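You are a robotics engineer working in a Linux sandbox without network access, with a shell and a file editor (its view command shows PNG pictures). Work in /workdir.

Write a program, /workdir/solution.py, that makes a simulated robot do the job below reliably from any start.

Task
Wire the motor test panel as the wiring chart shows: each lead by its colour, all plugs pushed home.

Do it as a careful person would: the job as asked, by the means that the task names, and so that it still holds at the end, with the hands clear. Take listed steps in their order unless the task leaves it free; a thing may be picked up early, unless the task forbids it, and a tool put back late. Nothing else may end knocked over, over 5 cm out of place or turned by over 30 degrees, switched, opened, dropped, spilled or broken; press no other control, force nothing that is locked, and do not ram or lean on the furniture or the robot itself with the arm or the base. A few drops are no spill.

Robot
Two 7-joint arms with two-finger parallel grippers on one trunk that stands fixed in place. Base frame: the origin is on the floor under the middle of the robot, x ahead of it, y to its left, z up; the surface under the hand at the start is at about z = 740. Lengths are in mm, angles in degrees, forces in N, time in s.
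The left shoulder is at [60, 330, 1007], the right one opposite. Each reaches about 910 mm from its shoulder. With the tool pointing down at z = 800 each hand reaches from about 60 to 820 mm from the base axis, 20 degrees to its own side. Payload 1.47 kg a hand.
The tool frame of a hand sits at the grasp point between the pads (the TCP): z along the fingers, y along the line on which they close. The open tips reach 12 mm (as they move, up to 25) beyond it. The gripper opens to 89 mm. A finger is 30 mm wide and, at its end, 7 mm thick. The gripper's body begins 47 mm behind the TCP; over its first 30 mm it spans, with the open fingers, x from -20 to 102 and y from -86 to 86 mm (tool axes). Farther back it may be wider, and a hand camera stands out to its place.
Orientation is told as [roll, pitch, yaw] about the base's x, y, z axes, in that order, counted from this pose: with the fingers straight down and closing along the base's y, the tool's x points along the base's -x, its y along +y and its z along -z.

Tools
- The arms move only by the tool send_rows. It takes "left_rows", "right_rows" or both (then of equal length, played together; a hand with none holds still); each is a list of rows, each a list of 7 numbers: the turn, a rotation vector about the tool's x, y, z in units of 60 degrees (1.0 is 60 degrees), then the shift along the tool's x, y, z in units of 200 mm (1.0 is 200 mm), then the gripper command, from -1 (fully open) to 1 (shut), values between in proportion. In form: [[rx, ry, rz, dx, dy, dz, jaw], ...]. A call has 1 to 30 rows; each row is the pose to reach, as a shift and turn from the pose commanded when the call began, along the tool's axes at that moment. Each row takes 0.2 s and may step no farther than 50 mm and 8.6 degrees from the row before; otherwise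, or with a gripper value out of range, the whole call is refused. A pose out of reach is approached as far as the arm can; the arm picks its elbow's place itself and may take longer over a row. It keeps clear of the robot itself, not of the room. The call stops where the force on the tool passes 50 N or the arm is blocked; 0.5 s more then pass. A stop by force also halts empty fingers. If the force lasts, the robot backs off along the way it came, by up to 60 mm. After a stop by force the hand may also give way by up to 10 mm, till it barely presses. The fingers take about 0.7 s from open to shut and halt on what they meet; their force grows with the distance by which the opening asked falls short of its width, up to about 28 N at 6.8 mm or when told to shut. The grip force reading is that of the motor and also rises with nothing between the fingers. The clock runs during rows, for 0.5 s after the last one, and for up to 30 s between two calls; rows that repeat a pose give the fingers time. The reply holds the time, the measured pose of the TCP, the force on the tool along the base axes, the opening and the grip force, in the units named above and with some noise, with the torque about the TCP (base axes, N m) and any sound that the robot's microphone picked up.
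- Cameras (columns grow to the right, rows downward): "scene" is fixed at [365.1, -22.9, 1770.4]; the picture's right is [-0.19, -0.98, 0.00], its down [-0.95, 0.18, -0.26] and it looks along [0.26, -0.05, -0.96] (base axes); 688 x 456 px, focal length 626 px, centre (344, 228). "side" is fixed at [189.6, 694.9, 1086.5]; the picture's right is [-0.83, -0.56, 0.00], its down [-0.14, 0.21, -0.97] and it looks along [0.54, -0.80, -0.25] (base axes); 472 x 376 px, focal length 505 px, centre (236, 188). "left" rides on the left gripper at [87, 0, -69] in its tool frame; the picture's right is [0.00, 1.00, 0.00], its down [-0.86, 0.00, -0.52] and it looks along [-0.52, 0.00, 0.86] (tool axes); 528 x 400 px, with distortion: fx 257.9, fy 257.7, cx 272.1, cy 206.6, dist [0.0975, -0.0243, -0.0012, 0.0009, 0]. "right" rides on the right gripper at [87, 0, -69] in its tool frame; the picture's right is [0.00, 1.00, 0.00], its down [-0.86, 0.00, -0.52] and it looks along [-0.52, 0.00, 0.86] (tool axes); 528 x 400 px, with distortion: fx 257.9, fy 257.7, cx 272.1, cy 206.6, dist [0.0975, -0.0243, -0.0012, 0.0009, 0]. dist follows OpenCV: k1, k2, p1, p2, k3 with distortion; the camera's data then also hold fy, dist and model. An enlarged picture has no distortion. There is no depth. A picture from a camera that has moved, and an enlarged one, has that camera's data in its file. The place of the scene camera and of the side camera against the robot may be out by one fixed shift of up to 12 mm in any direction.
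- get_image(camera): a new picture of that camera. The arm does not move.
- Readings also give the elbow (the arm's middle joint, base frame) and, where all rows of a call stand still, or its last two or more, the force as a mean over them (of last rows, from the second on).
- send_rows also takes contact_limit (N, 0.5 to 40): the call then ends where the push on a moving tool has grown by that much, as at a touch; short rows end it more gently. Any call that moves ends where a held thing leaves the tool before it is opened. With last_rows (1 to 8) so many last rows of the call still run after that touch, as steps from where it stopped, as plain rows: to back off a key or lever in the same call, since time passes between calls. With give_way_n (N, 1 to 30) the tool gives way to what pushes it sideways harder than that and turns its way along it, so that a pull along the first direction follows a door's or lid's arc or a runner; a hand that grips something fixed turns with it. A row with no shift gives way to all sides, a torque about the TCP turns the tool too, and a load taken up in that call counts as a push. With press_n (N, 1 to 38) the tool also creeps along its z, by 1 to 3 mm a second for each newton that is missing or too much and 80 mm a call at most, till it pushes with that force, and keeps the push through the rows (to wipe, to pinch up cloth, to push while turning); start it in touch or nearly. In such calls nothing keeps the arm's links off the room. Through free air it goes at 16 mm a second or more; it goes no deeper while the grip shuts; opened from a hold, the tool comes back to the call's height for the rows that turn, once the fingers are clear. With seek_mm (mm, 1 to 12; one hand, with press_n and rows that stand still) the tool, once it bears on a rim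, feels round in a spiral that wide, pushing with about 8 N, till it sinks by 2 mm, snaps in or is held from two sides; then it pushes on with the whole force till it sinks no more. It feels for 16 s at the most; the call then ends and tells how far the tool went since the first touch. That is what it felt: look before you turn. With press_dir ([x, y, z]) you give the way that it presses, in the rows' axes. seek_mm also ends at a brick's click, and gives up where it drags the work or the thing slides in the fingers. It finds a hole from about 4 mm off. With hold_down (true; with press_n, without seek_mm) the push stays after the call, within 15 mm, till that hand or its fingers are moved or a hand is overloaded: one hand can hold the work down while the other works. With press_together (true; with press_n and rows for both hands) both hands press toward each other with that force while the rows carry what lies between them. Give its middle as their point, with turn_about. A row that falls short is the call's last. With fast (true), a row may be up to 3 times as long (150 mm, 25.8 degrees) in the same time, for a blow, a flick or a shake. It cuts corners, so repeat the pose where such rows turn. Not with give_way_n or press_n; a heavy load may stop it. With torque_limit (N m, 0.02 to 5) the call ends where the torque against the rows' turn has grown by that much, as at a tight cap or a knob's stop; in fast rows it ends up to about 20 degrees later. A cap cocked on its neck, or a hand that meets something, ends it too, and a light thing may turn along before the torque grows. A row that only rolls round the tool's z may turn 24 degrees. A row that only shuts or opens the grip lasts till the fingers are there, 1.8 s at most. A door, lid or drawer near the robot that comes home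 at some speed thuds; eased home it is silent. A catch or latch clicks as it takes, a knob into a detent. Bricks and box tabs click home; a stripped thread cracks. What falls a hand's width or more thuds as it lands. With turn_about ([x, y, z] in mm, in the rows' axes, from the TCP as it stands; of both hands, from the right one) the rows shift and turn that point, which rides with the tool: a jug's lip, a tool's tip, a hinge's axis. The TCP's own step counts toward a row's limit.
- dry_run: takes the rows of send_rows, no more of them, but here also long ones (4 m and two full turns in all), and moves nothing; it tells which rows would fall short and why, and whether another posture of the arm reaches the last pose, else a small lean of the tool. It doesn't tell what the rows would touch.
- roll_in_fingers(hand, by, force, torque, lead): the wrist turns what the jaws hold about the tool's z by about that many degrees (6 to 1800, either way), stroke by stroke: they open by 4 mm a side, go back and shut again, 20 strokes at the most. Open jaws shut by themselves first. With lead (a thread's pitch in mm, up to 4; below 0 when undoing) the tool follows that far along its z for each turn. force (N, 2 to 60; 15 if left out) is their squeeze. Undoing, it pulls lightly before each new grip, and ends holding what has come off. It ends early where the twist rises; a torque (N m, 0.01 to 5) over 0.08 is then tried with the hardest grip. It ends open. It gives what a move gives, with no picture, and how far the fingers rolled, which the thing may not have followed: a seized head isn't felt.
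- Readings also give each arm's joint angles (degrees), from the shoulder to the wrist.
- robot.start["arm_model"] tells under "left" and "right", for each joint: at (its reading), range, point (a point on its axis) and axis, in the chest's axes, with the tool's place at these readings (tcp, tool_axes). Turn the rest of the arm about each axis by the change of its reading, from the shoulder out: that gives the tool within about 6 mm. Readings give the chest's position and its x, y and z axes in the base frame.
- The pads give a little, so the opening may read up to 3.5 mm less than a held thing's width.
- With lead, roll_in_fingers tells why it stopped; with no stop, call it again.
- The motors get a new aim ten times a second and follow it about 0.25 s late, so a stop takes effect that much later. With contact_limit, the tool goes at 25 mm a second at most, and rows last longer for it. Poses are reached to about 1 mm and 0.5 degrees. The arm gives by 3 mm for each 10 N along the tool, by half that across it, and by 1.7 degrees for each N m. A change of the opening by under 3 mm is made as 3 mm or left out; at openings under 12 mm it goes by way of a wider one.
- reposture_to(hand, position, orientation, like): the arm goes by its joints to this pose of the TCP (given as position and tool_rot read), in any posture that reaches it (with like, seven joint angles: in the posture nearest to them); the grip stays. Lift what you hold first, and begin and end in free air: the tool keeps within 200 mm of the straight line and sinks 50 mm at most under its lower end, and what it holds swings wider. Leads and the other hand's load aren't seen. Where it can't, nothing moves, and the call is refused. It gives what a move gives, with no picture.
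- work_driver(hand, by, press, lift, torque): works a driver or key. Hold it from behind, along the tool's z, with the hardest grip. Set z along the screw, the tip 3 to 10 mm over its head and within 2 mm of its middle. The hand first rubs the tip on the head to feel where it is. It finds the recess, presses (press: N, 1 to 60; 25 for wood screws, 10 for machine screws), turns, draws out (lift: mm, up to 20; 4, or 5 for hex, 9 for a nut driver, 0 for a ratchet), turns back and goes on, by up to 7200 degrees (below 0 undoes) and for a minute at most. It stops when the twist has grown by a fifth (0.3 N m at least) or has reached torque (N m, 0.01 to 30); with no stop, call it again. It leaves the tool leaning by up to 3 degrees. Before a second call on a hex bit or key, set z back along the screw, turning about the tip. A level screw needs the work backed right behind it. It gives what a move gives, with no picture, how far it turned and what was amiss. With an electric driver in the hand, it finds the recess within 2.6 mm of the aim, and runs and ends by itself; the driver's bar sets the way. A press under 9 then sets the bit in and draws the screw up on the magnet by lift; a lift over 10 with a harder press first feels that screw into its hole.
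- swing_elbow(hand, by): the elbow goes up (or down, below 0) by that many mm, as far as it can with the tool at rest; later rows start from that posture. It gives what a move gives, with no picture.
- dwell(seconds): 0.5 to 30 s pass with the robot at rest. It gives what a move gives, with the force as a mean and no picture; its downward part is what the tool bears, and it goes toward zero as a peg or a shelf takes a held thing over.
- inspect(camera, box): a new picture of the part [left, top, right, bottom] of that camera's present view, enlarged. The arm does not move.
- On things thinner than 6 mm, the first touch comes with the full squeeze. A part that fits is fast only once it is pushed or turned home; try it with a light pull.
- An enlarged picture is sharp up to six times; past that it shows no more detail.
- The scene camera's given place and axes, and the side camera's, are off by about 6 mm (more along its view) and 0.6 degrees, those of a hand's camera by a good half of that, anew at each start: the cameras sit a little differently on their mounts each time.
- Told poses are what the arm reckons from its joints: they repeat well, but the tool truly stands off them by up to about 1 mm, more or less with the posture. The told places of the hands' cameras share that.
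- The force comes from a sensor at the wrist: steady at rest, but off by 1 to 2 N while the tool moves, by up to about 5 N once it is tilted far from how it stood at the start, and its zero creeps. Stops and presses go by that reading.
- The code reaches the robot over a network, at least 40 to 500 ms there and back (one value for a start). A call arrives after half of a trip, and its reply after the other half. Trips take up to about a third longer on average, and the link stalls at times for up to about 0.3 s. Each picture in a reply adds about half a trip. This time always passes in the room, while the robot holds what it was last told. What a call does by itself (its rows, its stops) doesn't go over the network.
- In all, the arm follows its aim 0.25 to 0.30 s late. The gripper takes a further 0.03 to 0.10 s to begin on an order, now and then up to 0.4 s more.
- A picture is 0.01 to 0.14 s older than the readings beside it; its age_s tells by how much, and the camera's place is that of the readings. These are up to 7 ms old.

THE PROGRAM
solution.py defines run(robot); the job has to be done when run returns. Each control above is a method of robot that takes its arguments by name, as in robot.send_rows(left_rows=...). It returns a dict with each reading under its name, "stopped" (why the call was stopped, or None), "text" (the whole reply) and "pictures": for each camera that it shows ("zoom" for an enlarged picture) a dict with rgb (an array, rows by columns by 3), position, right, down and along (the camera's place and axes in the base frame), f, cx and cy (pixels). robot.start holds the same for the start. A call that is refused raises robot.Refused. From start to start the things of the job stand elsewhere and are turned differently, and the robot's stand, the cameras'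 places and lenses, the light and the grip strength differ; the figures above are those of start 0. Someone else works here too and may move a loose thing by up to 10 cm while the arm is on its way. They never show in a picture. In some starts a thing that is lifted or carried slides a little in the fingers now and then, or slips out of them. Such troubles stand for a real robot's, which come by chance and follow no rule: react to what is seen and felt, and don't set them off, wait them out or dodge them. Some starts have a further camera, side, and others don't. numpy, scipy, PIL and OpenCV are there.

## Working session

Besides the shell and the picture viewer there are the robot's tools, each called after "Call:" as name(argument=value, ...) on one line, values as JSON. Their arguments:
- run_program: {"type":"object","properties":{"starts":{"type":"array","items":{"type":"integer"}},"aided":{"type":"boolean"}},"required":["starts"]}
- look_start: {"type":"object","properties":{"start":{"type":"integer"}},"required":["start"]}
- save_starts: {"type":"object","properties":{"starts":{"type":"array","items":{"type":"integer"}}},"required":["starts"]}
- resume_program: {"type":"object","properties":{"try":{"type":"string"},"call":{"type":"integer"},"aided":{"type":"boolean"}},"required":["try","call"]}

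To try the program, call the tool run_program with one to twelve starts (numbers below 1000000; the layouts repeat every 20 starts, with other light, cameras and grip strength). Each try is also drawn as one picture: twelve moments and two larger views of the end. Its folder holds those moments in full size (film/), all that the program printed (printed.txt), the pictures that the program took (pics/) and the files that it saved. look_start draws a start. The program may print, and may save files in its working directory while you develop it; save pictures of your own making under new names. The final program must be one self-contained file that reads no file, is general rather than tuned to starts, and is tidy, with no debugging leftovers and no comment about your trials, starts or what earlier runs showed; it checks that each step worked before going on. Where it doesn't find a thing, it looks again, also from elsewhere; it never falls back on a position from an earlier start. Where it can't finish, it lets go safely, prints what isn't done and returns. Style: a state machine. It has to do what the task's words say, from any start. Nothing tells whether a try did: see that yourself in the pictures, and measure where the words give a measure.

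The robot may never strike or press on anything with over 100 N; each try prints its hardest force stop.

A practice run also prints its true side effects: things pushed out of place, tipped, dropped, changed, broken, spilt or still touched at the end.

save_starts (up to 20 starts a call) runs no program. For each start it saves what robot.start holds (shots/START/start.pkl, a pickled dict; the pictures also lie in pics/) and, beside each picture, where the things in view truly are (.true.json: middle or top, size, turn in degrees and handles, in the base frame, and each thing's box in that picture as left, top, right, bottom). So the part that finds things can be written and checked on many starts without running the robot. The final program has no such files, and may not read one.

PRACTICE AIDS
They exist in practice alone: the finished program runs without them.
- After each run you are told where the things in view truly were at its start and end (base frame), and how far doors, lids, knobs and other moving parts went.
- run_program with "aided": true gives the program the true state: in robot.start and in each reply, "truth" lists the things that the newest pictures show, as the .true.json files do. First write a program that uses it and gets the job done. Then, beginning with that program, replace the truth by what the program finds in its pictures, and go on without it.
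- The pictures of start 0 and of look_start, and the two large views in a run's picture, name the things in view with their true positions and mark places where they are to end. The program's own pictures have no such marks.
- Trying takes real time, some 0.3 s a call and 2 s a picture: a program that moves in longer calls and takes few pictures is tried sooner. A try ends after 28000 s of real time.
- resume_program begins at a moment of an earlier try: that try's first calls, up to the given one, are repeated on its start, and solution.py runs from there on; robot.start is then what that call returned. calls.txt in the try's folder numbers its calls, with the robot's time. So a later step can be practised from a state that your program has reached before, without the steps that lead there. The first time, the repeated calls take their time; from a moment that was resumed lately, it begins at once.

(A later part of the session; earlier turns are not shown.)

```bash
cd /workdir && cat src/g_plan.py
```

```text
# ---------------------------------------------------------------- planning

OPEN_GAP, HELD_GAP, RELEASE_GAP = 26.0, 12.0, 23.0
LIFT, HOVER, HOIST, TRAIL = 45.0, 26.0, 400.0, 45.0
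REAR_CORNER, FRONT_CORNER = np.array([[-PAD_HALF, 0, PAD_TIP], [PAD_HALF, 0, PAD_TIP]])
STARTED = 11.5  # how deep the pin is pushed before the hand moves up to the plug's neck


@dataclass
class Hold:
    """How a plug sits in the hand: the tip of its pin and its axis, in the tool frame."""
    tip: np.ndarray
    axis: np.ndarray

    @classmethod
    def of(cls, plug, p, R):
        return cls((plug.tip - p) @ R, plug.axis @ R)

    def plug(self, colour, p, R):
        return Plug(colour, p + R @ self.tip, R @ self.axis)

    def balls(self):
        stations = np.array([3.0, 20, 38, 52])[:, None]
        return np.column_stack([self.tip - stations * self.axis, [3, 7, 7, 5]])

    def turned(self, R, way):
        """Tool axes near R with which the pin points that way."""
        return Rotation.from_rotvec(np.cross(R @ self.axis, way)).as_matrix() @ R

    def upright(self, headings):
        """Tool axes that stand the plug on its pin, with the camera to these headings."""
        tilt = np.degrees(np.arctan2(self.axis[0], self.axis[2]))
        return self.turned(tool_axes(headings, -tilt), -UP)


@dataclass(frozen=True)
class Grasp:
    """A way to take a plug: leaning by an angle to its axis, or from above (90) at a station."""
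    angle: float
    station: float = MIDDLE
    flipped: bool = False
    gap: float = OPEN_GAP
    cost: float = 0.0

    @property
    def leaning(self):
        return self.angle < 90

    def pose(self, plug):
        side = unit(np.cross(UP, plug.axis))
        frame = np.column_stack([plug.axis, side, np.cross(plug.axis, side)])
        R = frame @ tool_axes(180 * self.flipped, 90 - self.angle)
        if not self.leaning:
            return plug.at(self.station) - 1.8 * frame[:, 2] - R[:, 2] * PAD_TIP, R
        station = max(36.5, STARTED + 1.5 + 2 * PAD_HALF * np.sin(np.radians(self.angle)))
        return plug.at(station) - 5.2 * frame[:, 2] - R @ REAR_CORNER, R

    def fits(self, room, plug):
        """Whether the open hand has room there and on its way down."""
        p, R = self.pose(plug)
        p, R = p + np.outer([0, 15, LIFT], UP), np.tile(R, (3, 1, 1))
        return room.ball_room(p, R, finger_balls(self.gap), bench=False).min() > 0.7 \
            and room.ball_room(p, R, body_balls(self.gap)).min() > 5


LEANING = [Grasp(angle, gap=gap, cost=cost + (OPEN_GAP - gap) / 4)
           for gap in (OPEN_GAP, 20) for angle, cost in ((35, 0), (45, 0.3), (55, 0.8))]
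FROM_ABOVE = [Grasp(90, station, flipped, gap, cost + 2 * flipped + (OPEN_GAP - gap) / 8)
              for station, cost in ((MIDDLE, 0), (40, 0.5), (19, 0.6), (50, 1.5), (8, 2))
              for flipped in (False, True) for gap in (OPEN_GAP, 19)]


@dataclass
class Goals:
    """Tool poses at which a carry may end, and their costs.

    The cord may be hoisted over a point on the way; it ends up running toward its tether."""
    places: np.ndarray
    axes: np.ndarray
    costs: np.ndarray
    over: np.ndarray = None
    tether: np.ndarray = None

    @classmethod
    def single(cls, p, R):
        return cls(p[None], R[None], np.zeros(1))

    def within_reach(self, arm):
        near = in_reach(arm, self.places, self.axes)
        return replace(self, places=self.places[near], axes=self.axes[near], costs=self.costs[near])

    def wrapping(self, places, axes):
        """The costs of carries for bringing the hand between the plug and its tether."""
        if self.tether is None:
            return 0.0
        late = slice(places.shape[1] * (1 if self.over is None else 3) // 4, None)
        toward = (self.tether - places[:, late]) * [1, 1, 0]
        facing = ramp((unit(toward) * axes[:, late, :, 0]).sum(-1), -0.1, 0.7)
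        taut = 1 + 5 * ramp(np.linalg.norm(toward, axis=-1), 90, 220)
        return (facing * (taut if self.over is None else 2.5)).max(1)


@dataclass
class Target:
    """A socket to fill, and where the lead's other plug is seated or is to land."""
    socket: str
    anchor: np.ndarray = None
    landing: Plug = None
    cost: float = 0.0

    def goals(self, room, hold):
        """Hand poses over the socket from which a held plug can be pushed home."""
        R, hole = hold.upright(np.arange(0.0, 360.0, 15.0)), room.panel.socket(self.socket)
        started = hole - UP * (STARTED + 1.5) - R @ hold.tip
        seated = hole + UP * (BODY_END - PIN_END) - R @ FRONT_CORNER
        body, fingers = body_balls(RELEASE_GAP), finger_balls(RELEASE_GAP)
        clear = np.min([room.ball_room(p, R, body)
                        for p in (started, seated, seated - 60 * R[..., 2])], axis=0)
        snug = room.ball_room(started + 3 * UP, R, fingers)
        costs = np.maximum(0, 25 - clear) / 12 + np.maximum(0, 4 - snug) / 3 \
            + room.among_cords(started, R, body) / 15 + self.cost
        good = (clear > 6) & (snug > 1)
        hover = max(HOVER, 80 - (hold.tip - CAMERA_AT) @ hold.axis)  # to see the hole from above
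        over = self.landing and self.landing.middle + UP * HOIST
        return Goals((hole + UP * hover - R @ hold.tip)[good], R[good], costs[good], over,
                     over if self.landing else self.anchor)


@dataclass
class Way:
    """A planned carry: the tool's poses and the arm's postures along it."""
    places: np.ndarray
    axes: np.ndarray
    postures: np.ndarray
    cost: float

    def part(self, which):
        return Way(self.places[which], self.axes[which], self.postures[which], self.cost)


@dataclass
class Plan:
    """Which arm takes a plug and how; with a place, the plug is laid there first."""
    arm: Arm
    plug: Plug
    grasp: Grasp
    way: Way
    target: Target = None
    place: Plug = None


def cheapest(plans):
    return min((plan for plan in plans if plan), key=lambda plan: plan.way.cost, default=None)


def in_reach(arm, p, R):
    """A quick test of poses: whether the wrist could be within the arm's span."""
    tcp, tool, places, _ = arm.chain.forward(arm.chain.zero)
    elbow_side = tool[0].T @ (places[0, 5] - tcp[0])
    span = np.linalg.norm(p + R[..., 2] * elbow_side[2] - places[0, 0], axis=-1)
    return (span < 690) & (span > 200)


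def ease(s, start, end):
    x = ramp(s, start, end)
    return 0.5 * x + 0.5 * x * x * (3 - 2 * x)


def rear_tracks(first, last, over):
    """Tracks for the rear of a carried plug, each with its share of the turn and its cost."""
    if over is not None:
        s = np.linspace(0, 1, 33)[:, None]
        at = first + ease(s, 0.12, 0.5) * (over - first) + ease(s, 0.58, 0.96) * (last - over)
        at[:, 2:] = first[2] + ease(s, 0, 0.36) * (over[2] - first[2]) \
            + ease(s, 0.5, 1) * (last[2] - over[2])
        return [(at, ease(s, *turning), cost)
                for turning, cost in (((0, 0.55), 0.0), ((0.2, 0.6), 0.1), ((0.3, 0.95), 0.8))]
    s, tracks = np.linspace(0, 1, 21)[:, None], []
    for turning, going, cost in (((0, 1), (0, 1), 0.0), ((0, 0.6), (0.3, 1), 0.2),
                                 ((0.3, 1), (0, 0.65), 0.3)):
        for raised in (0.0, 45.0, 85.0):
            at = first + ease(s, going[0], going[1] - 0.12 * (raised > 0)) * (last - first)
            at[:, 2:] = first[2] + ease(s, 0, 0.35) * (last[2] + raised - first[2]) \
                - raised * ease(s, 0.8, 1)
            tracks.append((at, ease(s, *turning), cost + raised / 60))
    return tracks


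def carry_paths(hold, p0, R0, goals):
    """Candidate carries to some goals: their tool places, tool axes and costs."""
    rear = hold.tip - PLUG_END * hold.axis
    places, axes, costs = [], [], []
    for p1, R1, extra in zip(goals.places, goals.axes, goals.costs):
        tracks = rear_tracks(p0 + R0 @ rear, p1 + R1 @ rear, goals.over)
        at, share, cost = (np.array(column) for column in zip(*tracks))
        least = wrap(heading_of(R1[:, 1]) - heading_of(R0[:, 1]))
        for swing in [least] + [least - 360 * np.sign(least)] * (abs(least) > 110):
            tilt = Rotation.from_matrix(turn(-swing * UP) @ R1 @ R0.T).as_rotvec(degrees=True)
            flat = share.reshape(-1, 1)
            R = (turn(flat * swing * UP) @ turn(flat * tilt) @ R0).reshape(len(at), -1, 3, 3)
            places.append(at - R @ rear)
            axes.append(R)
            costs.append(extra + cost + abs(swing) / 300)
    return np.concatenate(places), np.concatenate(axes), np.concatenate(costs)


def best_carry(arm, room, hold, p0, R0, starts, start_costs, goals):
    """The best carry from any of some postures to any of some goals, or None."""
    if not len(goals.places) or not len(starts):
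        return None
    places, axes, costs = carry_paths(hold, p0, R0, goals)
    balls = np.vstack([body_balls(HELD_GAP), finger_balls(HELD_GAP)[::5], hold.balls()])
    p, R = places[:, 2::2].reshape(-1, 3), axes[:, 2::2].reshape(-1, 3, 3)
    clear = room.ball_room(p, R, balls).reshape(len(places), -1).min(1)
    cords = room.among_cords(p, R, balls).reshape(len(places), -1)
    costs = costs + (cords[:, :-1].max(1) + cords.mean(1)) / 18 + np.maximum(0, 20 - clear) / 10 \
        + goals.wrapping(places, axes)
    free = np.flatnonzero(clear > 8)
    free = free[np.argsort(costs[free])[:300 // len(starts)]]
    path, start = (a.ravel() for a in np.meshgrid(free, np.arange(len(starts))))
    cost, track = costs[path] + start_costs[start], starts[start][:, None]
    for k in range(1, places.shape[1]):
        if not len(path):
            return None
        q, reached = arm.chain.solve(places[path, k], axes[path, k], track[:, -1], 5, ease=0.1)
        jump = np.abs(q - track[:, -1]).max(1)
        keep = reached & (jump < 0.55)
        cost = cost + 0.8 * arm.chain.strain(q) / places.shape[1] + 0.6 * jump ** 2
        path, cost, track = path[keep], cost[keep], np.concatenate([track, q[:, None]], 1)[keep]
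    if not len(path):
        return None
    cost = cost + 0.5 * arm.chain.strain(track[:, -1])
    for k in np.argsort(cost)[:40]:
        clear = arm.arm_room(room, track[k, ::2], parked=True)
        if clear[1:].min() > min(30, clear[0] - 3):
            return Way(places[path[k]], axes[path[k]], track[k], float(cost[k]))
    return None


def grasp_postures(arm, room, p, R):
    """A few different postures from which the hand can go down to a grasp, and their costs."""
    _, q, cost = arm.postures(room, p + UP * LIFT, R, parked=True)
    if not len(q):
        return q, cost
    down, reached = arm.chain.solve(p, R, q, 5)
    reached &= arm.arm_room(room, down, parked=True) > 22
    cost = 0.5 * (cost + arm.chain.strain(down)) + 0.1 * np.abs(q - arm.joints).max(1)
    chosen = []
    for k in np.argsort(cost):
        if reached[k] and len(chosen) < 3 and all(np.abs(q[k] - q[c]).max() > 1 for c in chosen):
            chosen.append(k)
    return q[chosen], cost[chosen]


def plan_grasp(arm, room, plug, grasp, goals_for):
    """The best carry after that grasp; goals_for gives the goals for a hold."""
    p, R = grasp.pose(plug)
    if not in_reach(arm, p, R):
        return None
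    hold = Hold.of(plug, p, R)
    goals = goals_for(hold).within_reach(arm)
    if not len(goals.places):
        return None
    starts, costs = grasp_postures(arm, room, p, R)
    way = best_carry(arm, room, hold, p + UP * LIFT, R, starts, costs + grasp.cost, goals)
    return way and Plan(arm, plug, grasp, way)


def plan_insertion(arms, room, plug, target, grasps):
    """A plan that takes a lying plug straight to its socket, or None."""
    best, tried = None, set()
    for grasp in grasps:
        if grasp.angle not in tried and grasp.fits(room, plug) \
                and (not best or best.way.cost > target.cost + grasp.cost + 2):
            tried.add(grasp.angle)
            best = cheapest([best] + [plan_grasp(arm, room, plug, grasp,
                                                 lambda hold: target.goals(room, hold))
                                      for arm in arms])
    if best:
        best.target = target
    return best


def footprint(plugs):
    """Points of the bench that a lying plug and the fingers beside it need."""
    along, across = (a.reshape(-1, 1)
                     for a in np.meshgrid(np.arange(-50, 41, 10), [-22, -11, 0, 11, 22]))
    middles, axes = np.array([(plug.middle, plug.axis) for plug in plugs]).transpose(1, 0, 2)
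    return middles[:, None] + along * axes[:, None] + across * np.cross(UP, axes)[:, None]


def landings(room, plug, socket, clutter):
    """Where a lead hoisted by one plug may land its other, on the way to a socket; best first."""
    panel, targets = room.panel, []
    share = np.linspace(0, 1, 15)[:, None]
    for out in level(np.arange(90.0, 271.0, 10.0)):
        spot = SOCKETS[socket] + out * CORD_LENGTH
        if spot[0] < FRONT_EDGE + 45 or not RIGHT_WALL + 110 < spot[1] < LEFT_CLUTTER - 20:
            continue
        spot = panel.to_base([*spot[:2], BENCH_TOP + BODY_R])
        landing = Plug(plug.colour, spot + MIDDLE * panel.axes @ out, panel.axes @ out)
        flight = room.distance(plug.middle + share * (spot - plug.middle))
        cord = SOCKETS[socket] + out * np.linspace(20, 290, 28)[:, None]
        crossed = sum(np.linalg.norm(cord - SOCKETS[name], axis=1).min() < 22
                      for name in room.filled)
        cost = np.linalg.norm(spot - plug.middle) / 250 + 8 * (flight[2:] < 20).mean() \
            + 8 * clutter(footprint([landed(landing)])).mean() + crossed \
            + 3 * (room.distance(panel.to_base(cord) - 6 * UP) < 0).mean()
        targets.append(Target(socket, landing=landing, cost=cost))
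    return sorted(targets, key=lambda target: target.cost)


def landed(landing):
    """The cord keeps some bend, so a plug comes to lie short of where it touched down."""
    return replace(landing, tip=landing.tip - 40 * landing.axis)


def hoist_targets(arms, room, plug, clutter):
    """Ways to begin a lead: hoisted by one plug, and lowered so that the other lands well."""
    chosen = []
    for first, second in (WIRING[plug.colour], WIRING[plug.colour][::-1]):
        later, targets = Room(room.panel, [*room.filled, first]), []
        for target in landings(room, plug, first, clutter)[:7]:
            if len(targets) >= 2 and target.cost + 0.7 > targets[1].cost:
                break
            onward = plan_insertion(arms, later, landed(target.landing),
                                    Target(second, room.panel.socket(first)), LEANING[:2])
            target.cost += min(0.6 * onward.way.cost, 5) if onward else 5
            targets = sorted([*targets, target], key=lambda target: target.cost)
        chosen += targets[:3]
    return sorted(chosen, key=lambda target: target.cost)


def laying_places(arms, room, plug, anchor, clutter):
    """Places on the bench from which a plug could be taken leaning, the handiest first."""
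    panel = room.panel
    spots = [(x, y, BENCH_TOP + BODY_R) for x in range(-285, 100, 30) for y in range(-420, 361, 30)
             if x < BOARD_X[0] - 40 or abs(y) > BOARD_Y + 40]
    headings = np.tile(np.arange(0.0, 360.0, 22.5), len(spots))
    middle, axis = np.repeat(panel.to_base(spots), 16, axis=0), level(headings)
    p, R = LEANING[1].pose(Plug("", np.array([MIDDLE, 0, 0]), level(0.0)))
    spin = turn(np.outer(headings, UP))
    p, R = middle + spin @ p, spin @ R
    good = np.any([in_reach(arm, p - 50 * R[..., 2], R) for arm in arms], axis=0)
    rear = middle - axis * (PLUG_END - MIDDLE)
    if anchor is not None:
        slack = np.linalg.norm((rear - TRAIL * axis - anchor)[:, :2], axis=1)
        good &= slack < CORD_LENGTH - 120
    for back in (0, 30):  # the cord may draw a released plug back
        good[good] = (room.distance((middle - back * axis)[good]) > 40) \
            & (room.ball_room((p - back * axis)[good], R[good], body_balls(OPEN_GAP), False) > 15)
    middle, axis, rear = middle[good], axis[good], rear[good]
    places = [Plug(plug.colour, at + MIDDLE * way, way) for at, way in zip(middle, axis)]
    if not places:
        return []
    source = plug.at(PLUG_END + 110) if anchor is None else anchor
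    costs = np.linalg.norm(middle - plug.middle, axis=1) / 150 \
        + 9 * clutter(footprint(places)).mean(1) \
        + 1.2 * (1 - (unit(rear - source) * axis).sum(1)) + 0.4 * (1 - axis @ plug.axis) \
        + np.maximum(0, np.linalg.norm(middle - panel.origin, axis=1) - 280) / 90 \
        + np.maximum(0, 300 - middle[:, 0]) / 40
    return [(places[k], costs[k]) for k in np.argsort(costs)]


def laying_pose(grasp, hold, place):
    """The hand's pose that lays a held plug level at a place."""
    R = hold.turned(grasp.pose(place)[1], place.axis)
    return place.tip - R @ hold.tip, R


def laying_approach(grasp, hold, place):
    """Where a carry to a place ends: behind it and above it, so that the cord trails."""
    p, R = laying_pose(grasp, hold, place)
    return p - TRAIL * place.axis + UP * LIFT, R


def plan_laying(arms, room, plug, target, clutter, grasps):
    """A plan that lays a plug where it can be taken to its socket from, or None."""
    grasps = sorted((grasp for grasp in grasps if grasp.fits(room, plug)), key=lambda g: g.cost)
    grasps = [next(g for g in grasps if g.flipped == way) for way in {g.flipped for g in grasps}]
    best, tried, good = None, [], 0
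    for place, cost in laying_places(arms, room, plug, target.anchor, clutter) if grasps else []:
        if good >= 3 or len(tried) > 20 or (best and best.way.cost < cost + target.cost + 2.5):
            break
        if any(place.axis @ other.axis > 0.99 and np.linalg.norm(place.tip - other.tip) < 70
               for other in tried):
            continue
        tried.append(place)
        plan = cheapest(plan_grasp(
            arm, room, plug, grasp,
            lambda hold, grasp=grasp: Goals.single(*laying_approach(grasp, hold, place)))
            for arm in arms for grasp in grasps)
        onward = plan and plan_insertion(arms, room, place, target, LEANING[:3])
        if onward:
            plan.place, plan.target = place, target
            plan.way.cost = cost + onward.way.cost + 0.6 * plan.way.cost
            best, good = cheapest([best, plan]), good + 1
    return best


def plan_plug(arms, room, plugs, targets, clutter, grasps_for):
    """The best plan for any of some plugs: straight to a socket, or else to a better place."""
    best = None
    for target in targets:
        for plug in plugs:
            if not best or best.way.cost > target.cost + 1.5:
                leaning = [grasp for grasp in grasps_for(plug) if grasp.leaning]
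                best = cheapest([best, plan_insertion(arms, room, plug, target, leaning)])
    for target in targets:
        for plug in plugs:
            if not best or best.way.cost > target.cost + 6.5:
                upright = [grasp for grasp in grasps_for(plug) if not grasp.leaning]
                plan = plan_laying(arms, room, plug, target, clutter, upright)
                if plan:
                    plan.way.cost += 3
                best = cheapest([best, plan])
    return best
```

```bash
cd /workdir && cat src/h_job.py
```

```text
# ---------------------------------------------------------------- the job

class State(Enum):
    SURVEY = auto()
    CHOOSE = auto()
    FIND = auto()
    PLAN = auto()
    TAKE = auto()
    LAY = auto()
    CARRY = auto()
    ENTER = auto()
    PUSH = auto()
    SEAT = auto()
    PULL = auto()
    RELEASE = auto()
    PUT_BACK = auto()
    LET_GO = auto()
    CHECK = auto()
    FINISH = auto()
    DONE = auto()


LOOKOUTS = [(-100, -250), (-100, 250), (-190, 0), (70, -330), (70, 330), (-10, 0),
            (-200, -380), (-200, 380)]
PROBES = [(0, 0), (2.6, 0), (-2.6, 0), (1.3, 2), (-1.3, -2), (-1.3, 2), (1.3, -2), (5.2, 0),
          (-5.2, 0), (3.9, 2), (-3.9, -2), (3.9, -2), (-3.9, 2)]
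PLUG_SEEN = 0.55
SHOULDER = BODY_END - PIN_END + 0.7  # the pads' height on a plug that is home
TRIES, ROUNDS = 7, 3  # how often a plug is tried in a row, and how often a lead is taken up


class Job:
    """The state machine: each state is a method that gives the next state."""

    def __init__(self, robot):
        self.link = Link(robot)
        self.arms = [Arm(self.link, "left"), Arm(self.link, "right")]
        self.arms[0].other, self.arms[1].other = self.arms[::-1]
        self.eyes = {arm: Eye(arm) for arm in self.arms}
        self.random = np.random.default_rng(2)
        self.panel = self.room = None
        self.filled = set()  # the sockets with a plug in them
        self.whereabouts = {}  # colour: where a loose plug of it was last seen or expected
        self.rounds = dict.fromkeys(WIRING, 0)  # how often each lead was put off
        self.colour = self.arm = self.course = self.hold = self.way_back = None
        self.overviews, self.plugs = [], []
        self.tries, self.pulls = 0, 0
        self.misses = []  # the places and grasps that failed on the present lead
        self.hole = self.idle_force = self.body_grip = None

    def run(self, state=State.SURVEY):
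        while state is not State.DONE:
            dev_state(self, state)  # DEV
            state = getattr(self, state.name.lower())()

    # Helpers: looking

    @property
    def socket(self):
        return self.course.target.socket

    def settle_on(self, panel):
        self.panel, self.room = panel, Room(panel, self.filled)
        for arm in self.arms:
            arm.chain.wall = panel.to_base([0, RIGHT_WALL, 0])[1]

    def use(self, arm):
        """Let one arm work while the other stands aside."""
        arm.other.park(self.room)
        self.arm = arm
        return self.eyes[arm]

    def open_sockets(self, colour):
        return [name for name in WIRING[colour] if name not in self.filled]

    def anchor(self):
        """Where the cord of the present lead is held by its other plug, if that is in."""
        for name in WIRING[self.colour]:
            if name in self.filled:
                return self.panel.socket(name) + UP * (PLUG_END - PIN_END)
        return None

    def look_over(self, spot):
        """A wide view of the bench about a spot, or None."""
        for arm in self.arms if spot[1] > 0 else self.arms[::-1]:
            eye = self.use(arm)
            if arm.look_at(self.room, spot, 345, slants=(0, 12, 25)):
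                if arm.gap < 80:
                    arm.set_gap(FULL_GAP)
                return eye.overview()
        return None

    def flat(self, plug):
        """Whether a plug lies level on the bench."""
        ends = plug.at([PIN_END, BODY_END])[:, 2] - self.panel.bench - BODY_R
        return np.abs(ends).max() < 3 and abs(plug.axis[2]) < 0.1

    def look_twice(self, guess, steps):
        """Two enlarged pictures of a plug, with the freest of some steps between them."""
        arm, eye = self.arm, self.eyes[self.arm]
        views = [eye.shoot(guess.surround(24))]
        p, R = arm.pose
        q, reached = arm.chain.solve(p + steps, R, [arm.joints] * len(steps), 6)
        clear = np.minimum(self.room.ball_room(p + steps, np.array([R] * len(steps)), arm.hand()),
                           arm.arm_room(self.room, q))
        clear = np.minimum(clear, 25) * reached
        if clear.max() > 10:
            arm.shift(steps[clear.argmax()], contact_limit=5)
            views.append(eye.shoot(guess.surround(24)))
        return views

    def examine(self, guess):
        """A closer look at a spotted plug from where the arm stands."""
        guess = rest_on_panel(guess, self.panel)
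        view = self.eyes[self.arm].shoot(guess.surround(22))
        if self.room.distance(guess.at([0, MIDDLE, PLUG_END])).min() > 10:
            return fit_lying(guess, [view], 3, 3, 1)
        plug = fit_lying(guess, [view], 3, 14, 6)
        if plug.score < PLUG_SEEN - 0.15:
            return plug
        here, side = self.arm.pose[0], unit(np.cross(plug.axis, UP))
        views = self.look_twice(plug, np.outer([70, -70], side) + UP * 12)
        self.arm.move(here)
        return fit_lying(plug, views, 2, 16, 11)

    def loose_plugs(self, view):
        """The loose plugs of the present colour in a wide view."""
        plugs, wanted = [], len(self.open_sockets(self.colour))
        for guess in spot_plugs(view, self.colour, self.panel.bench + BODY_R, 6):
            if len(plugs) == wanted or guess.score < 0.35:
                break
            plug = self.examine(guess)
            note(f"   spot {guess.score:.2f} fit {plug.score:.2f}", dev_plug(self, plug))  # DEV
            if plug.score > PLUG_SEEN and \
                    all(np.linalg.norm(plug.middle - other.middle) > 8 for other in plugs):
                plugs.append(plug)
        return plugs

    # Helpers: holding and carrying

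    def grasps_for(self, plug):
        """The grasps that suit a plug and haven't failed on it where it lies."""
        failed = [grasp for at, grasp in self.misses if np.linalg.norm(at - plug.middle) < 12]
        return [grasp for grasp in LEANING * bool(self.flat(plug)) + FROM_ABOVE
                if not any(grasp.angle == other.angle and grasp.station == other.station
                           for other in failed)]

    def holding(self):
        return 9.5 < self.arm.gap < 14.5

    def grip(self, grasp, plug):
        """Go down on a plug from just above it, grip it and lift it; True if it is held."""
        arm = self.arm
        p, R = grasp.pose(plug)
        touched = not arm.move(p - UP * (3 if grasp.leaning else 0), R, step=1.2,
                               contact_limit=3, rest=0)
        short = arm.pose[0][2] - p[2]
        note(f"   down: touched {touched} short {short:.1f} off {arm.pose[0] - p}")  # DEV
        if short > (3 if grasp.leaning else 5):
            return False
        if touched and grasp.leaning:
            plug = Plug(plug.colour, plug.tip + UP * (short + 1.0), plug.axis)
        if touched:
            arm.shift(UP * 0.8)
        arm.set_gap(0)
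        self.hold = Hold.of(plug, *arm.pose)
        self.hold.tip[1] = self.hold.axis[1] = 0
        note("   gap", arm.gap)  # DEV
        return 10.3 < arm.gap < (12.9 if grasp.leaning else 14) \
            and arm.shift(UP * LIFT, step=5, contact_limit=7) and self.holding() \
            and self.see_hold()

    def see_hold(self):
        """Measure how the plug sits in the hand; False if it isn't seen there."""
        p, R = self.arm.pose
        guess = self.hold.plug(self.colour, p, R)
        view = self.eyes[self.arm].shoot(guess.surround(14))
        along, side = guess.axis, R[:, 1]
        across = np.cross(along, side)
        plug = fit_plug(guess, [view], [3 * along, side, 0.15 * across], [0.3 * side, across], 13)
        free = fit_plug(guess, [view], [5 * along, side, 3 * across], [9 * side, across], 13)
        h = Hold.of(free, p, R); note(f"   hold {plug.score:.2f} moved {(plug.tip - guess.tip) @ np.array([along, side, across]).T} free {free.score:.2f} {(free.tip - guess.tip) @ np.array([along, side, across]).T} a{np.degrees(np.arctan2(h.axis[0], h.axis[2])):.0f}", dev_plug(self, plug))  # DEV
        if free.score > plug.score + 0.08:
            plug = free
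        if plug.score > 0.35:
            self.hold = Hold.of(plug, p, R)
        return plug.score > 0.35

    def travel(self, way, limit=7):
        """Carry the plug along a way, feeling for snags; True if it gets to the end."""
        arm = self.arm
        for k in range(1, len(way.places), 4):
            part = way.part(slice(k, k + 4))
            arm.line_up(self.room, part.places, part.axes, part.postures[-1])
            free = arm.trace(part.places, part.axes, contact_limit=limit)
            left = np.linalg.norm(part.places - arm.pose[0], axis=1)
            self.way_back = way.part(np.arange(k + left.argmin(), -1, -1))
            if not free or left[-1] > 10 or not self.holding():
                note("   travel stopped", k, len(way.places), self.link.last["stopped"], arm.force, left, arm.gap); dev_look(self)  # DEV
                return False
        return True

    def withdraw(self):
        """Draw the open hand back and up, sidling out from under cords that catch on it."""
        arm = self.arm
        p, R = arm.pose
        for goal in (p - 25 * R[:, 2], p - 70 * R[:, 2] + 75 * UP):
            for side in (0, 0, 20, -40, 60, -80):
                if side:
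                    arm.shift(side * R[:, 1] - 15 * R[:, 2] * [1, 1, 0], step=5, contact_limit=4)
                if arm.move(goal, step=5, contact_limit=4):
                    break
                note("   withdraw snag", arm.force, arm.pose[0] - goal); dev_look(self)  # DEV

    # Helpers: at the socket

    def tip(self):
        p, R = self.arm.pose
        return p + R @ self.hold.tip

    def put_tip(self, target):
        for _ in range(3):
            self.arm.shift(target - self.tip(), step=4)
            if np.linalg.norm(target - self.tip()) < 0.45:
                break

    def pressing(self):
        """The force on the hand since it last stood free."""
        if self.link.last["stopped"]:
            self.arm.shift(np.zeros(3))
        return self.arm.force - self.idle_force

    def unload(self):
        """Ease off till the hand hardly presses any more."""
        for _ in range(5):
            force = self.pressing()
            if force[2] < 3:
                break
            self.arm.shift([*0.3 * force[:2], min(0.5 * force[2], 8)], step=6)

    def aim(self):
        """Measure plug and socket from one place, and stand the plug upright over the hole."""
        arm = self.arm
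        empty = [name for name in SOCKETS if name not in self.filled
                 and np.linalg.norm(SOCKETS[name] - SOCKETS[self.socket]) < 125]
        frame = np.array([self.panel.socket(name) for name in empty])[:, None] \
            + 16 * level(np.arange(0.0, 360.0, 90.0))
        self.hole, count = sight_socket(self.eyes[arm].shoot(frame), self.panel, self.socket, empty)
        note(f"   hole from {count}: {self.hole - self.panel.socket(self.socket)}")  # DEV
        R = self.hold.turned(arm.pose[1], -UP)
        return arm.move(self.hole + UP * 10 - R @ self.hold.tip, R, step=5, contact_limit=7)

    def feel_collar(self):
        """Find the height of the socket's top by touching its collar beside the hole."""
        arm = self.arm
        for side in np.outer([4.5, -4.5], arm.pose[1][:, 1]):
            arm.shift(self.hole + side + UP * 7 - self.tip(), step=4)
            touched = not arm.shift(-UP * 11, step=1.1, contact_limit=2.5)
            height = self.tip()[2] - self.hole[2]
            note(f"   collar: touched {touched} at {height:.1f} abs {self.tip()[2]:.1f} F {arm.force}")  # DEV
            arm.shift(UP * (3 - min(height, 0)))
            if touched and abs(height) < 2:
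                self.hole[2] += height
                return

    def stir(self, radius):
        """Sweep the pin round just over the collar, to push cords off it."""
        arm = self.arm
        self.put_tip(self.hole + UP * 1.0)
        p, R = arm.pose
        steps = np.arange(1, 28)
        ways = level(heading_of(R[:, 1]) + 30.0 * steps)
        radii = np.interp(steps, [0, 1, 14], [0, 3, radius])
        balls = np.vstack([finger_balls(HELD_GAP), body_balls(HELD_GAP), self.hold.balls()[1:]])
        for _ in range(12):
            places = p + ways * radii[:, None]
            radii[self.room.ball_room(places, np.tile(R, (27, 1, 1)), balls) < 1.5] *= 0.85
        free = arm.trace([*places, p], [R] * 28, contact_limit=5)
        note(f"   stir free {free} radii {radii[-12:].min():.0f}..{radii.max():.0f}")  # DEV

    def proud(self):
        """How far the pads stand above the shoulder of a plug that is home."""
        p, R = self.arm.pose
        return (p + R @ FRONT_CORNER)[2] - self.hole[2] - SHOULDER

    # States

    def survey(self):
        """Find the panel, and with it how the hand cameras sit."""
        self.settle_on(find_panel([View(p) for p in self.link.last["pictures"].values()])[0])
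        sightings = []
        corners = self.panel.to_base([[x, y, 0] for x in (-70, 70) for y in (-135, 135)])
        for arm in self.arms:
            eye = self.use(arm)
            for distance, headings, slants in ((310, (60, 90, 120), (0, 10, 25)),
                                               (225, (150, 180, 210), (50, 40)),
                                               (270, (-120, -90, -60), (0, 10, 25)),
                                               (270, (0, 30, -30), (-25, -15))):
                if arm.look_at(self.room, self.panel.origin, distance,
                               arm.sign * np.array(headings), slants):
                    view = eye.shoot(corners)
                    sightings.append((view, find_collars(view, self.panel, SOCKETS, 20)))
        panel, mounts, misfit = adjust(self.panel, [s for s in sightings if len(s[1]) > 3])
        note("   panel", panel.pose, mounts, round(misfit, 2), [len(s[1]) for s in sightings])  # DEV
        self.settle_on(panel)
        for arm in self.arms:
            arm.mount = mounts[arm.side]
        for spot in LOOKOUTS[:2]:
            view = self.look_over(self.panel.to_base([*spot, BENCH_TOP]))
            for colour in WIRING if view else ():
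                for plug in spot_plugs(view, colour, self.panel.bench + BODY_R, 1):
                    if plug.score > getattr(self.whereabouts.get(colour), "score", 0.45):
                        self.whereabouts[colour] = plug
        return State.CHOOSE

    def choose(self):
        """Take up the next plug: the present lead's other one, or a new lead's first."""
        colours = [c for c in WIRING if self.open_sockets(c) and self.rounds[c] < ROUNDS]
        if not colours:
            return State.CHECK
        self.colour = min(colours, key=lambda c: (self.rounds[c], len(self.open_sockets(c))))
        self.tries, self.misses = 0, []
        return State.FIND

    def find(self):
        """Look for the lead's loose plugs, first where one was last seen."""
        self.tries += 1
        spots = [self.panel.to_base([x, y, BENCH_TOP]) for x, y in LOOKOUTS]
        if self.colour in self.whereabouts:
            last = self.whereabouts[self.colour].at(PLUG_END)
            spots.sort(key=lambda spot: np.linalg.norm(spot - last))
            spots.insert(0, np.array([*last[:2], self.panel.bench]))
        self.overviews = []
        for spot in spots if self.tries <= TRIES else ():
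            view = self.look_over(spot)
            self.overviews += [view] if view else []
            self.plugs = self.loose_plugs(view) if view else []
            if self.plugs:
                return State.PLAN
        self.rounds[self.colour] += 1
        return State.CHOOSE

    def plan(self):
        """Choose a plug, an arm and a grasp: straight to a socket, or to a better place."""
        clutter, anchor = clutter_map(self.overviews), self.anchor()
        targets = [Target(name, anchor, cost=12 * (anchor is None))
                   for name in self.open_sockets(self.colour)]
        if anchor is None:
            targets += hoist_targets(self.arms, self.room, self.plugs[0], clutter)
        for target in targets:
            target.cost += self.random.uniform(0, 2 * len(self.misses))
        targets.sort(key=lambda target: target.cost)
        course = plan_plug(self.arms, self.room, self.plugs, targets, clutter, self.grasps_for)
        if not course:
            note("   no plan"); dev_look(self)  # DEV
            self.tries += 2
            return State.FIND
        self.course, self.whereabouts[self.colour] = course, course.plug
        c = course; note("   plan", c.arm.side, c.grasp, f"cost {c.way.cost:.1f} ({c.target.cost:.1f})", c.plug.middle, round(heading_of(c.plug.axis)), "->", c.place and ("LAY", c.place.middle, round(heading_of(c.place.axis))), c.target.socket, c.target.landing and (c.target.landing.middle, round(heading_of(c.target.landing.axis))))  # DEV
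        return State.TAKE

    def take(self):
        """Go over the plug, look again, go down on it, grip it and lift it."""
        course = self.course
        arm, grasp, way = course.arm, course.grasp, course.way
        self.use(arm)
        arm.set_gap(grasp.gap)
        if not arm.reach(self.room, way.postures[0], way.places[0], way.axes[0]):
            note("   no route")  # DEV
            self.misses.append((course.plug.middle, grasp))
            arm.park(self.room)
            return State.FIND
        back, side = -unit(way.axes[0][:, 0] * [1, 1, 0]), way.axes[0][:, 1]
        steps = np.array([(55, 30, 15), (55, -30, 15), (35, 20, 45), (35, -20, 45), (0, 0, 60)])
        plug = fit_lying(course.plug, self.look_twice(course.plug, steps @ [back, side, UP]), 3, 8, 5)
        note(f"   refit {plug.score:.2f} moved {plug.middle - course.plug.middle} flat {self.flat(plug)}", dev_plug(self, plug))  # DEV
        if plug.score < PLUG_SEEN - 0.1:
            if self.tries > 1:
                self.misses.append((course.plug.middle, grasp))
            return State.FIND
        if self.flat(plug):
            plug = plug.levelled()
        if np.linalg.norm(plug.tip - course.plug.tip) > 15 or not grasp.fits(self.room, plug) \
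                or (grasp.leaning and not self.flat(plug)):
            self.tries += 1
            self.plugs = [plug]
            return State.PLAN if self.tries <= TRIES else State.FIND
        p, R = grasp.pose(plug)
        if arm.move(p + UP * LIFT, R, contact_limit=5, rest=0) \
                and arm.move(p + UP * 7, R, contact_limit=4, step=4) and self.grip(grasp, plug):
            return State.LAY if course.place else State.CARRY
        self.misses.append((plug.middle, grasp))
        return State.LET_GO

    def lay(self):
        """Lay the held plug at the chosen place, with its cord trailing."""
        arm, course = self.arm, self.course
        if not self.travel(course.way):
            return State.PUT_BACK
        p, R = laying_pose(course.grasp, self.hold, course.place)
        arm.move(p + UP * 7, R, step=5, contact_limit=5)
        return State.LET_GO

    def carry(self):
        """Swing the held plug upright and bring it over its socket."""
        arm, target = self.arm, self.course.target
        way = best_carry(arm, self.room, self.hold, *arm.pose, arm.joints[None], np.zeros(1),
                         target.goals(self.room, self.hold))
        note("   carry", way and f"cost {way.cost:.1f} to heading {heading_of(way.axes[-1][:, 0]):.0f} top {way.places[:, 2].max():.0f}")  # DEV
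        if not way:
            self.misses.append((self.course.plug.middle, self.course.grasp))
            return State.LET_GO
        if not self.travel(way):
            return State.PUT_BACK
        if target.landing:
            self.whereabouts[self.colour] = landed(target.landing)
        self.pulls = 0
        return State.ENTER

    def enter(self):
        """Feel the pin into the hole: where aimed, else at points round about."""
        arm = self.arm
        hover = arm.pose[0]
        if self.see_hold() and self.aim():
            self.feel_collar()
            self.stir(11 + 9 * self.pulls)
            out, side = unit(arm.pose[1][:, 0] * [1, 1, 0]), arm.pose[1][:, 1]
            for a, b in PROBES:
                self.put_tip(self.hole + a * out + b * side + UP * 2)
                self.idle_force = arm.force
                arm.shift(-UP * 5, step=1.25, contact_limit=4)
                for _ in range(5):
                    force = self.pressing()
                    note(f"   probe {a} {b}: at {self.tip() - self.hole} F {force}")  # DEV
                    if self.hole[2] - self.tip()[2] > 4.6:
                        return State.PUSH
                    if force[2] > 7:
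                        break
                    arm.shift([*0.3 * force[:2], -np.clip((8.5 - force[2]) * 0.7, 1, 3)], step=4)
                self.eyes[arm].shoot(self.hole + 14 * np.vstack([np.eye(3), -np.eye(3)]))  # DEV
                self.unload()
                arm.shift(UP * (self.hole[2] + 2 - self.tip()[2]))
                if not self.holding():
                    break
        note("   enter failed", arm.force, self.link.last["stopped"]); dev_look(self)  # DEV
        arm.move(hover, step=5, contact_limit=7)
        return State.PUT_BACK

    def push(self):
        """Push the plug most of the way in, yielding sideways so that the pin doesn't jam."""
        for _ in range(25):
            force, depth = self.pressing(), self.hole[2] - self.tip()[2]
            if force[2] > 19 or depth > STARTED:
                break
            self.arm.shift([*0.35 * force[:2], -3])
        note(f"   push {depth:.1f} F {force}")  # DEV
        self.unload()
        return State.SEAT

    def seat(self):
        """Take the plug by its neck and press on its shoulder, then see that it stays down."""
        arm = self.arm
        p, R = arm.pose
        self.body_grip = p - self.tip() * UP
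        neck = self.tip() + UP * (BODY_END + 4.5)
        arm.set_gap(RELEASE_GAP)
        arm.move(neck - R @ FRONT_CORNER, step=5)
        for _ in range(4):
            arm.set_gap(0)
            note(f"   neck gap {arm.gap} at {self.proud():.1f} F {self.pressing()}")  # DEV
            if 4.5 < arm.gap < 10 or arm.gap < 2:
                break
            step = 4 if arm.gap > 10 else -3.5
            arm.set_gap(RELEASE_GAP)
            arm.shift(UP * step)
        if arm.gap < 2:
            return State.LET_GO
        lowest = self.proud()
        for _ in range(30):
            force, proud = self.pressing(), self.proud()
            if force[2] > (25 if proud < 1.2 else 36) or not -4 < proud < lowest + 3:
                break
            lowest = min(lowest, proud)
            arm.shift([*0.35 * force[:2], -3.5 if force[2] < 22 else -2.2], step=2)
        self.unload()
        note(f"   seat: pressed {proud:.1f} F {force} eased {self.proud():.1f} gap {arm.gap}")  # DEV
        if self.proud() > 1.8 and self.pulls < 3:
            self.eyes[arm].shoot(self.hole + 22 * np.vstack([np.eye(3), -np.eye(3)]))  # DEV
            self.body_grip += UP * (self.hole[2] - PIN_END + min(self.proud(), 8))
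            return State.PULL
        return State.RELEASE

    def pull(self):
        """Draw a plug that won't stay home out again, to clear its socket once more."""
        arm = self.arm
        self.pulls += 1
        arm.set_gap(RELEASE_GAP)
        arm.move(self.body_grip, step=4, contact_limit=5)
        arm.set_gap(0)
        for _ in range(30):
            force = self.pressing()
            note(f"   pull {self.tip()[2] - self.hole[2]:.1f} F {force} gap {arm.gap}")  # DEV
            if self.tip()[2] > self.hole[2] + 12 or not self.holding():
                break
            arm.shift([*0.35 * force[:2], 3.5])
        if self.holding():
            arm.shift(self.way_back.places[0] - arm.pose[0], step=5, contact_limit=5)
            return State.ENTER
        arm.set_gap(RELEASE_GAP)
        arm.move(self.body_grip, step=4, contact_limit=5)
        return State.SEAT

    def release(self):
        """Let go of the seated plug and draw back."""
        self.arm.set_gap(RELEASE_GAP)
        self.withdraw()
        self.link.robot.get_image(camera="scene")  # DEV
        note("   released", dev_plug(self, Plug(self.colour, self.hole - UP * PIN_END, -UP)))  # DEV
        self.filled.add(self.socket)
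        self.settle_on(self.panel)
        return State.CHOOSE

    def put_back(self):
        """Carry the plug back the way it came."""
        self.misses.append((self.course.plug.middle, self.course.grasp))
        if self.holding():
            self.travel(self.way_back, 10)
        return State.LET_GO

    def let_go(self):
        """Set down whatever the hand holds, open it and draw back."""
        arm = self.arm
        if self.holding():
            drop = self.tip()[2] - self.panel.bench - BODY_R
            if drop < 12 or arm.shift(-UP * (drop - 7), step=4, contact_limit=3):
                arm.shift(-UP * (self.tip()[2] - self.panel.bench - 3), step=1.5, contact_limit=2.5)
            self.whereabouts[self.colour] = self.hold.plug(self.colour, *arm.pose)
            note("   let go", dev_plug(self, self.whereabouts[self.colour]))  # DEV
        arm.set_gap(OPEN_GAP)
        self.withdraw()
        return State.FIND

    def check(self):
        dev_views(self)  # DEV
        return State.FINISH

    def finish(self):
        """Take the hands clear and say what isn't done."""
        for arm in self.arms:
            arm.park(self.room)
        for colour in WIRING:
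            for name in self.open_sockets(colour):
                print(f"Not done: the {colour} lead is not plugged into {name}.")
        return State.DONE


def run(robot):
    return dev_run(robot)  # DEV
    Job(robot).run()
```

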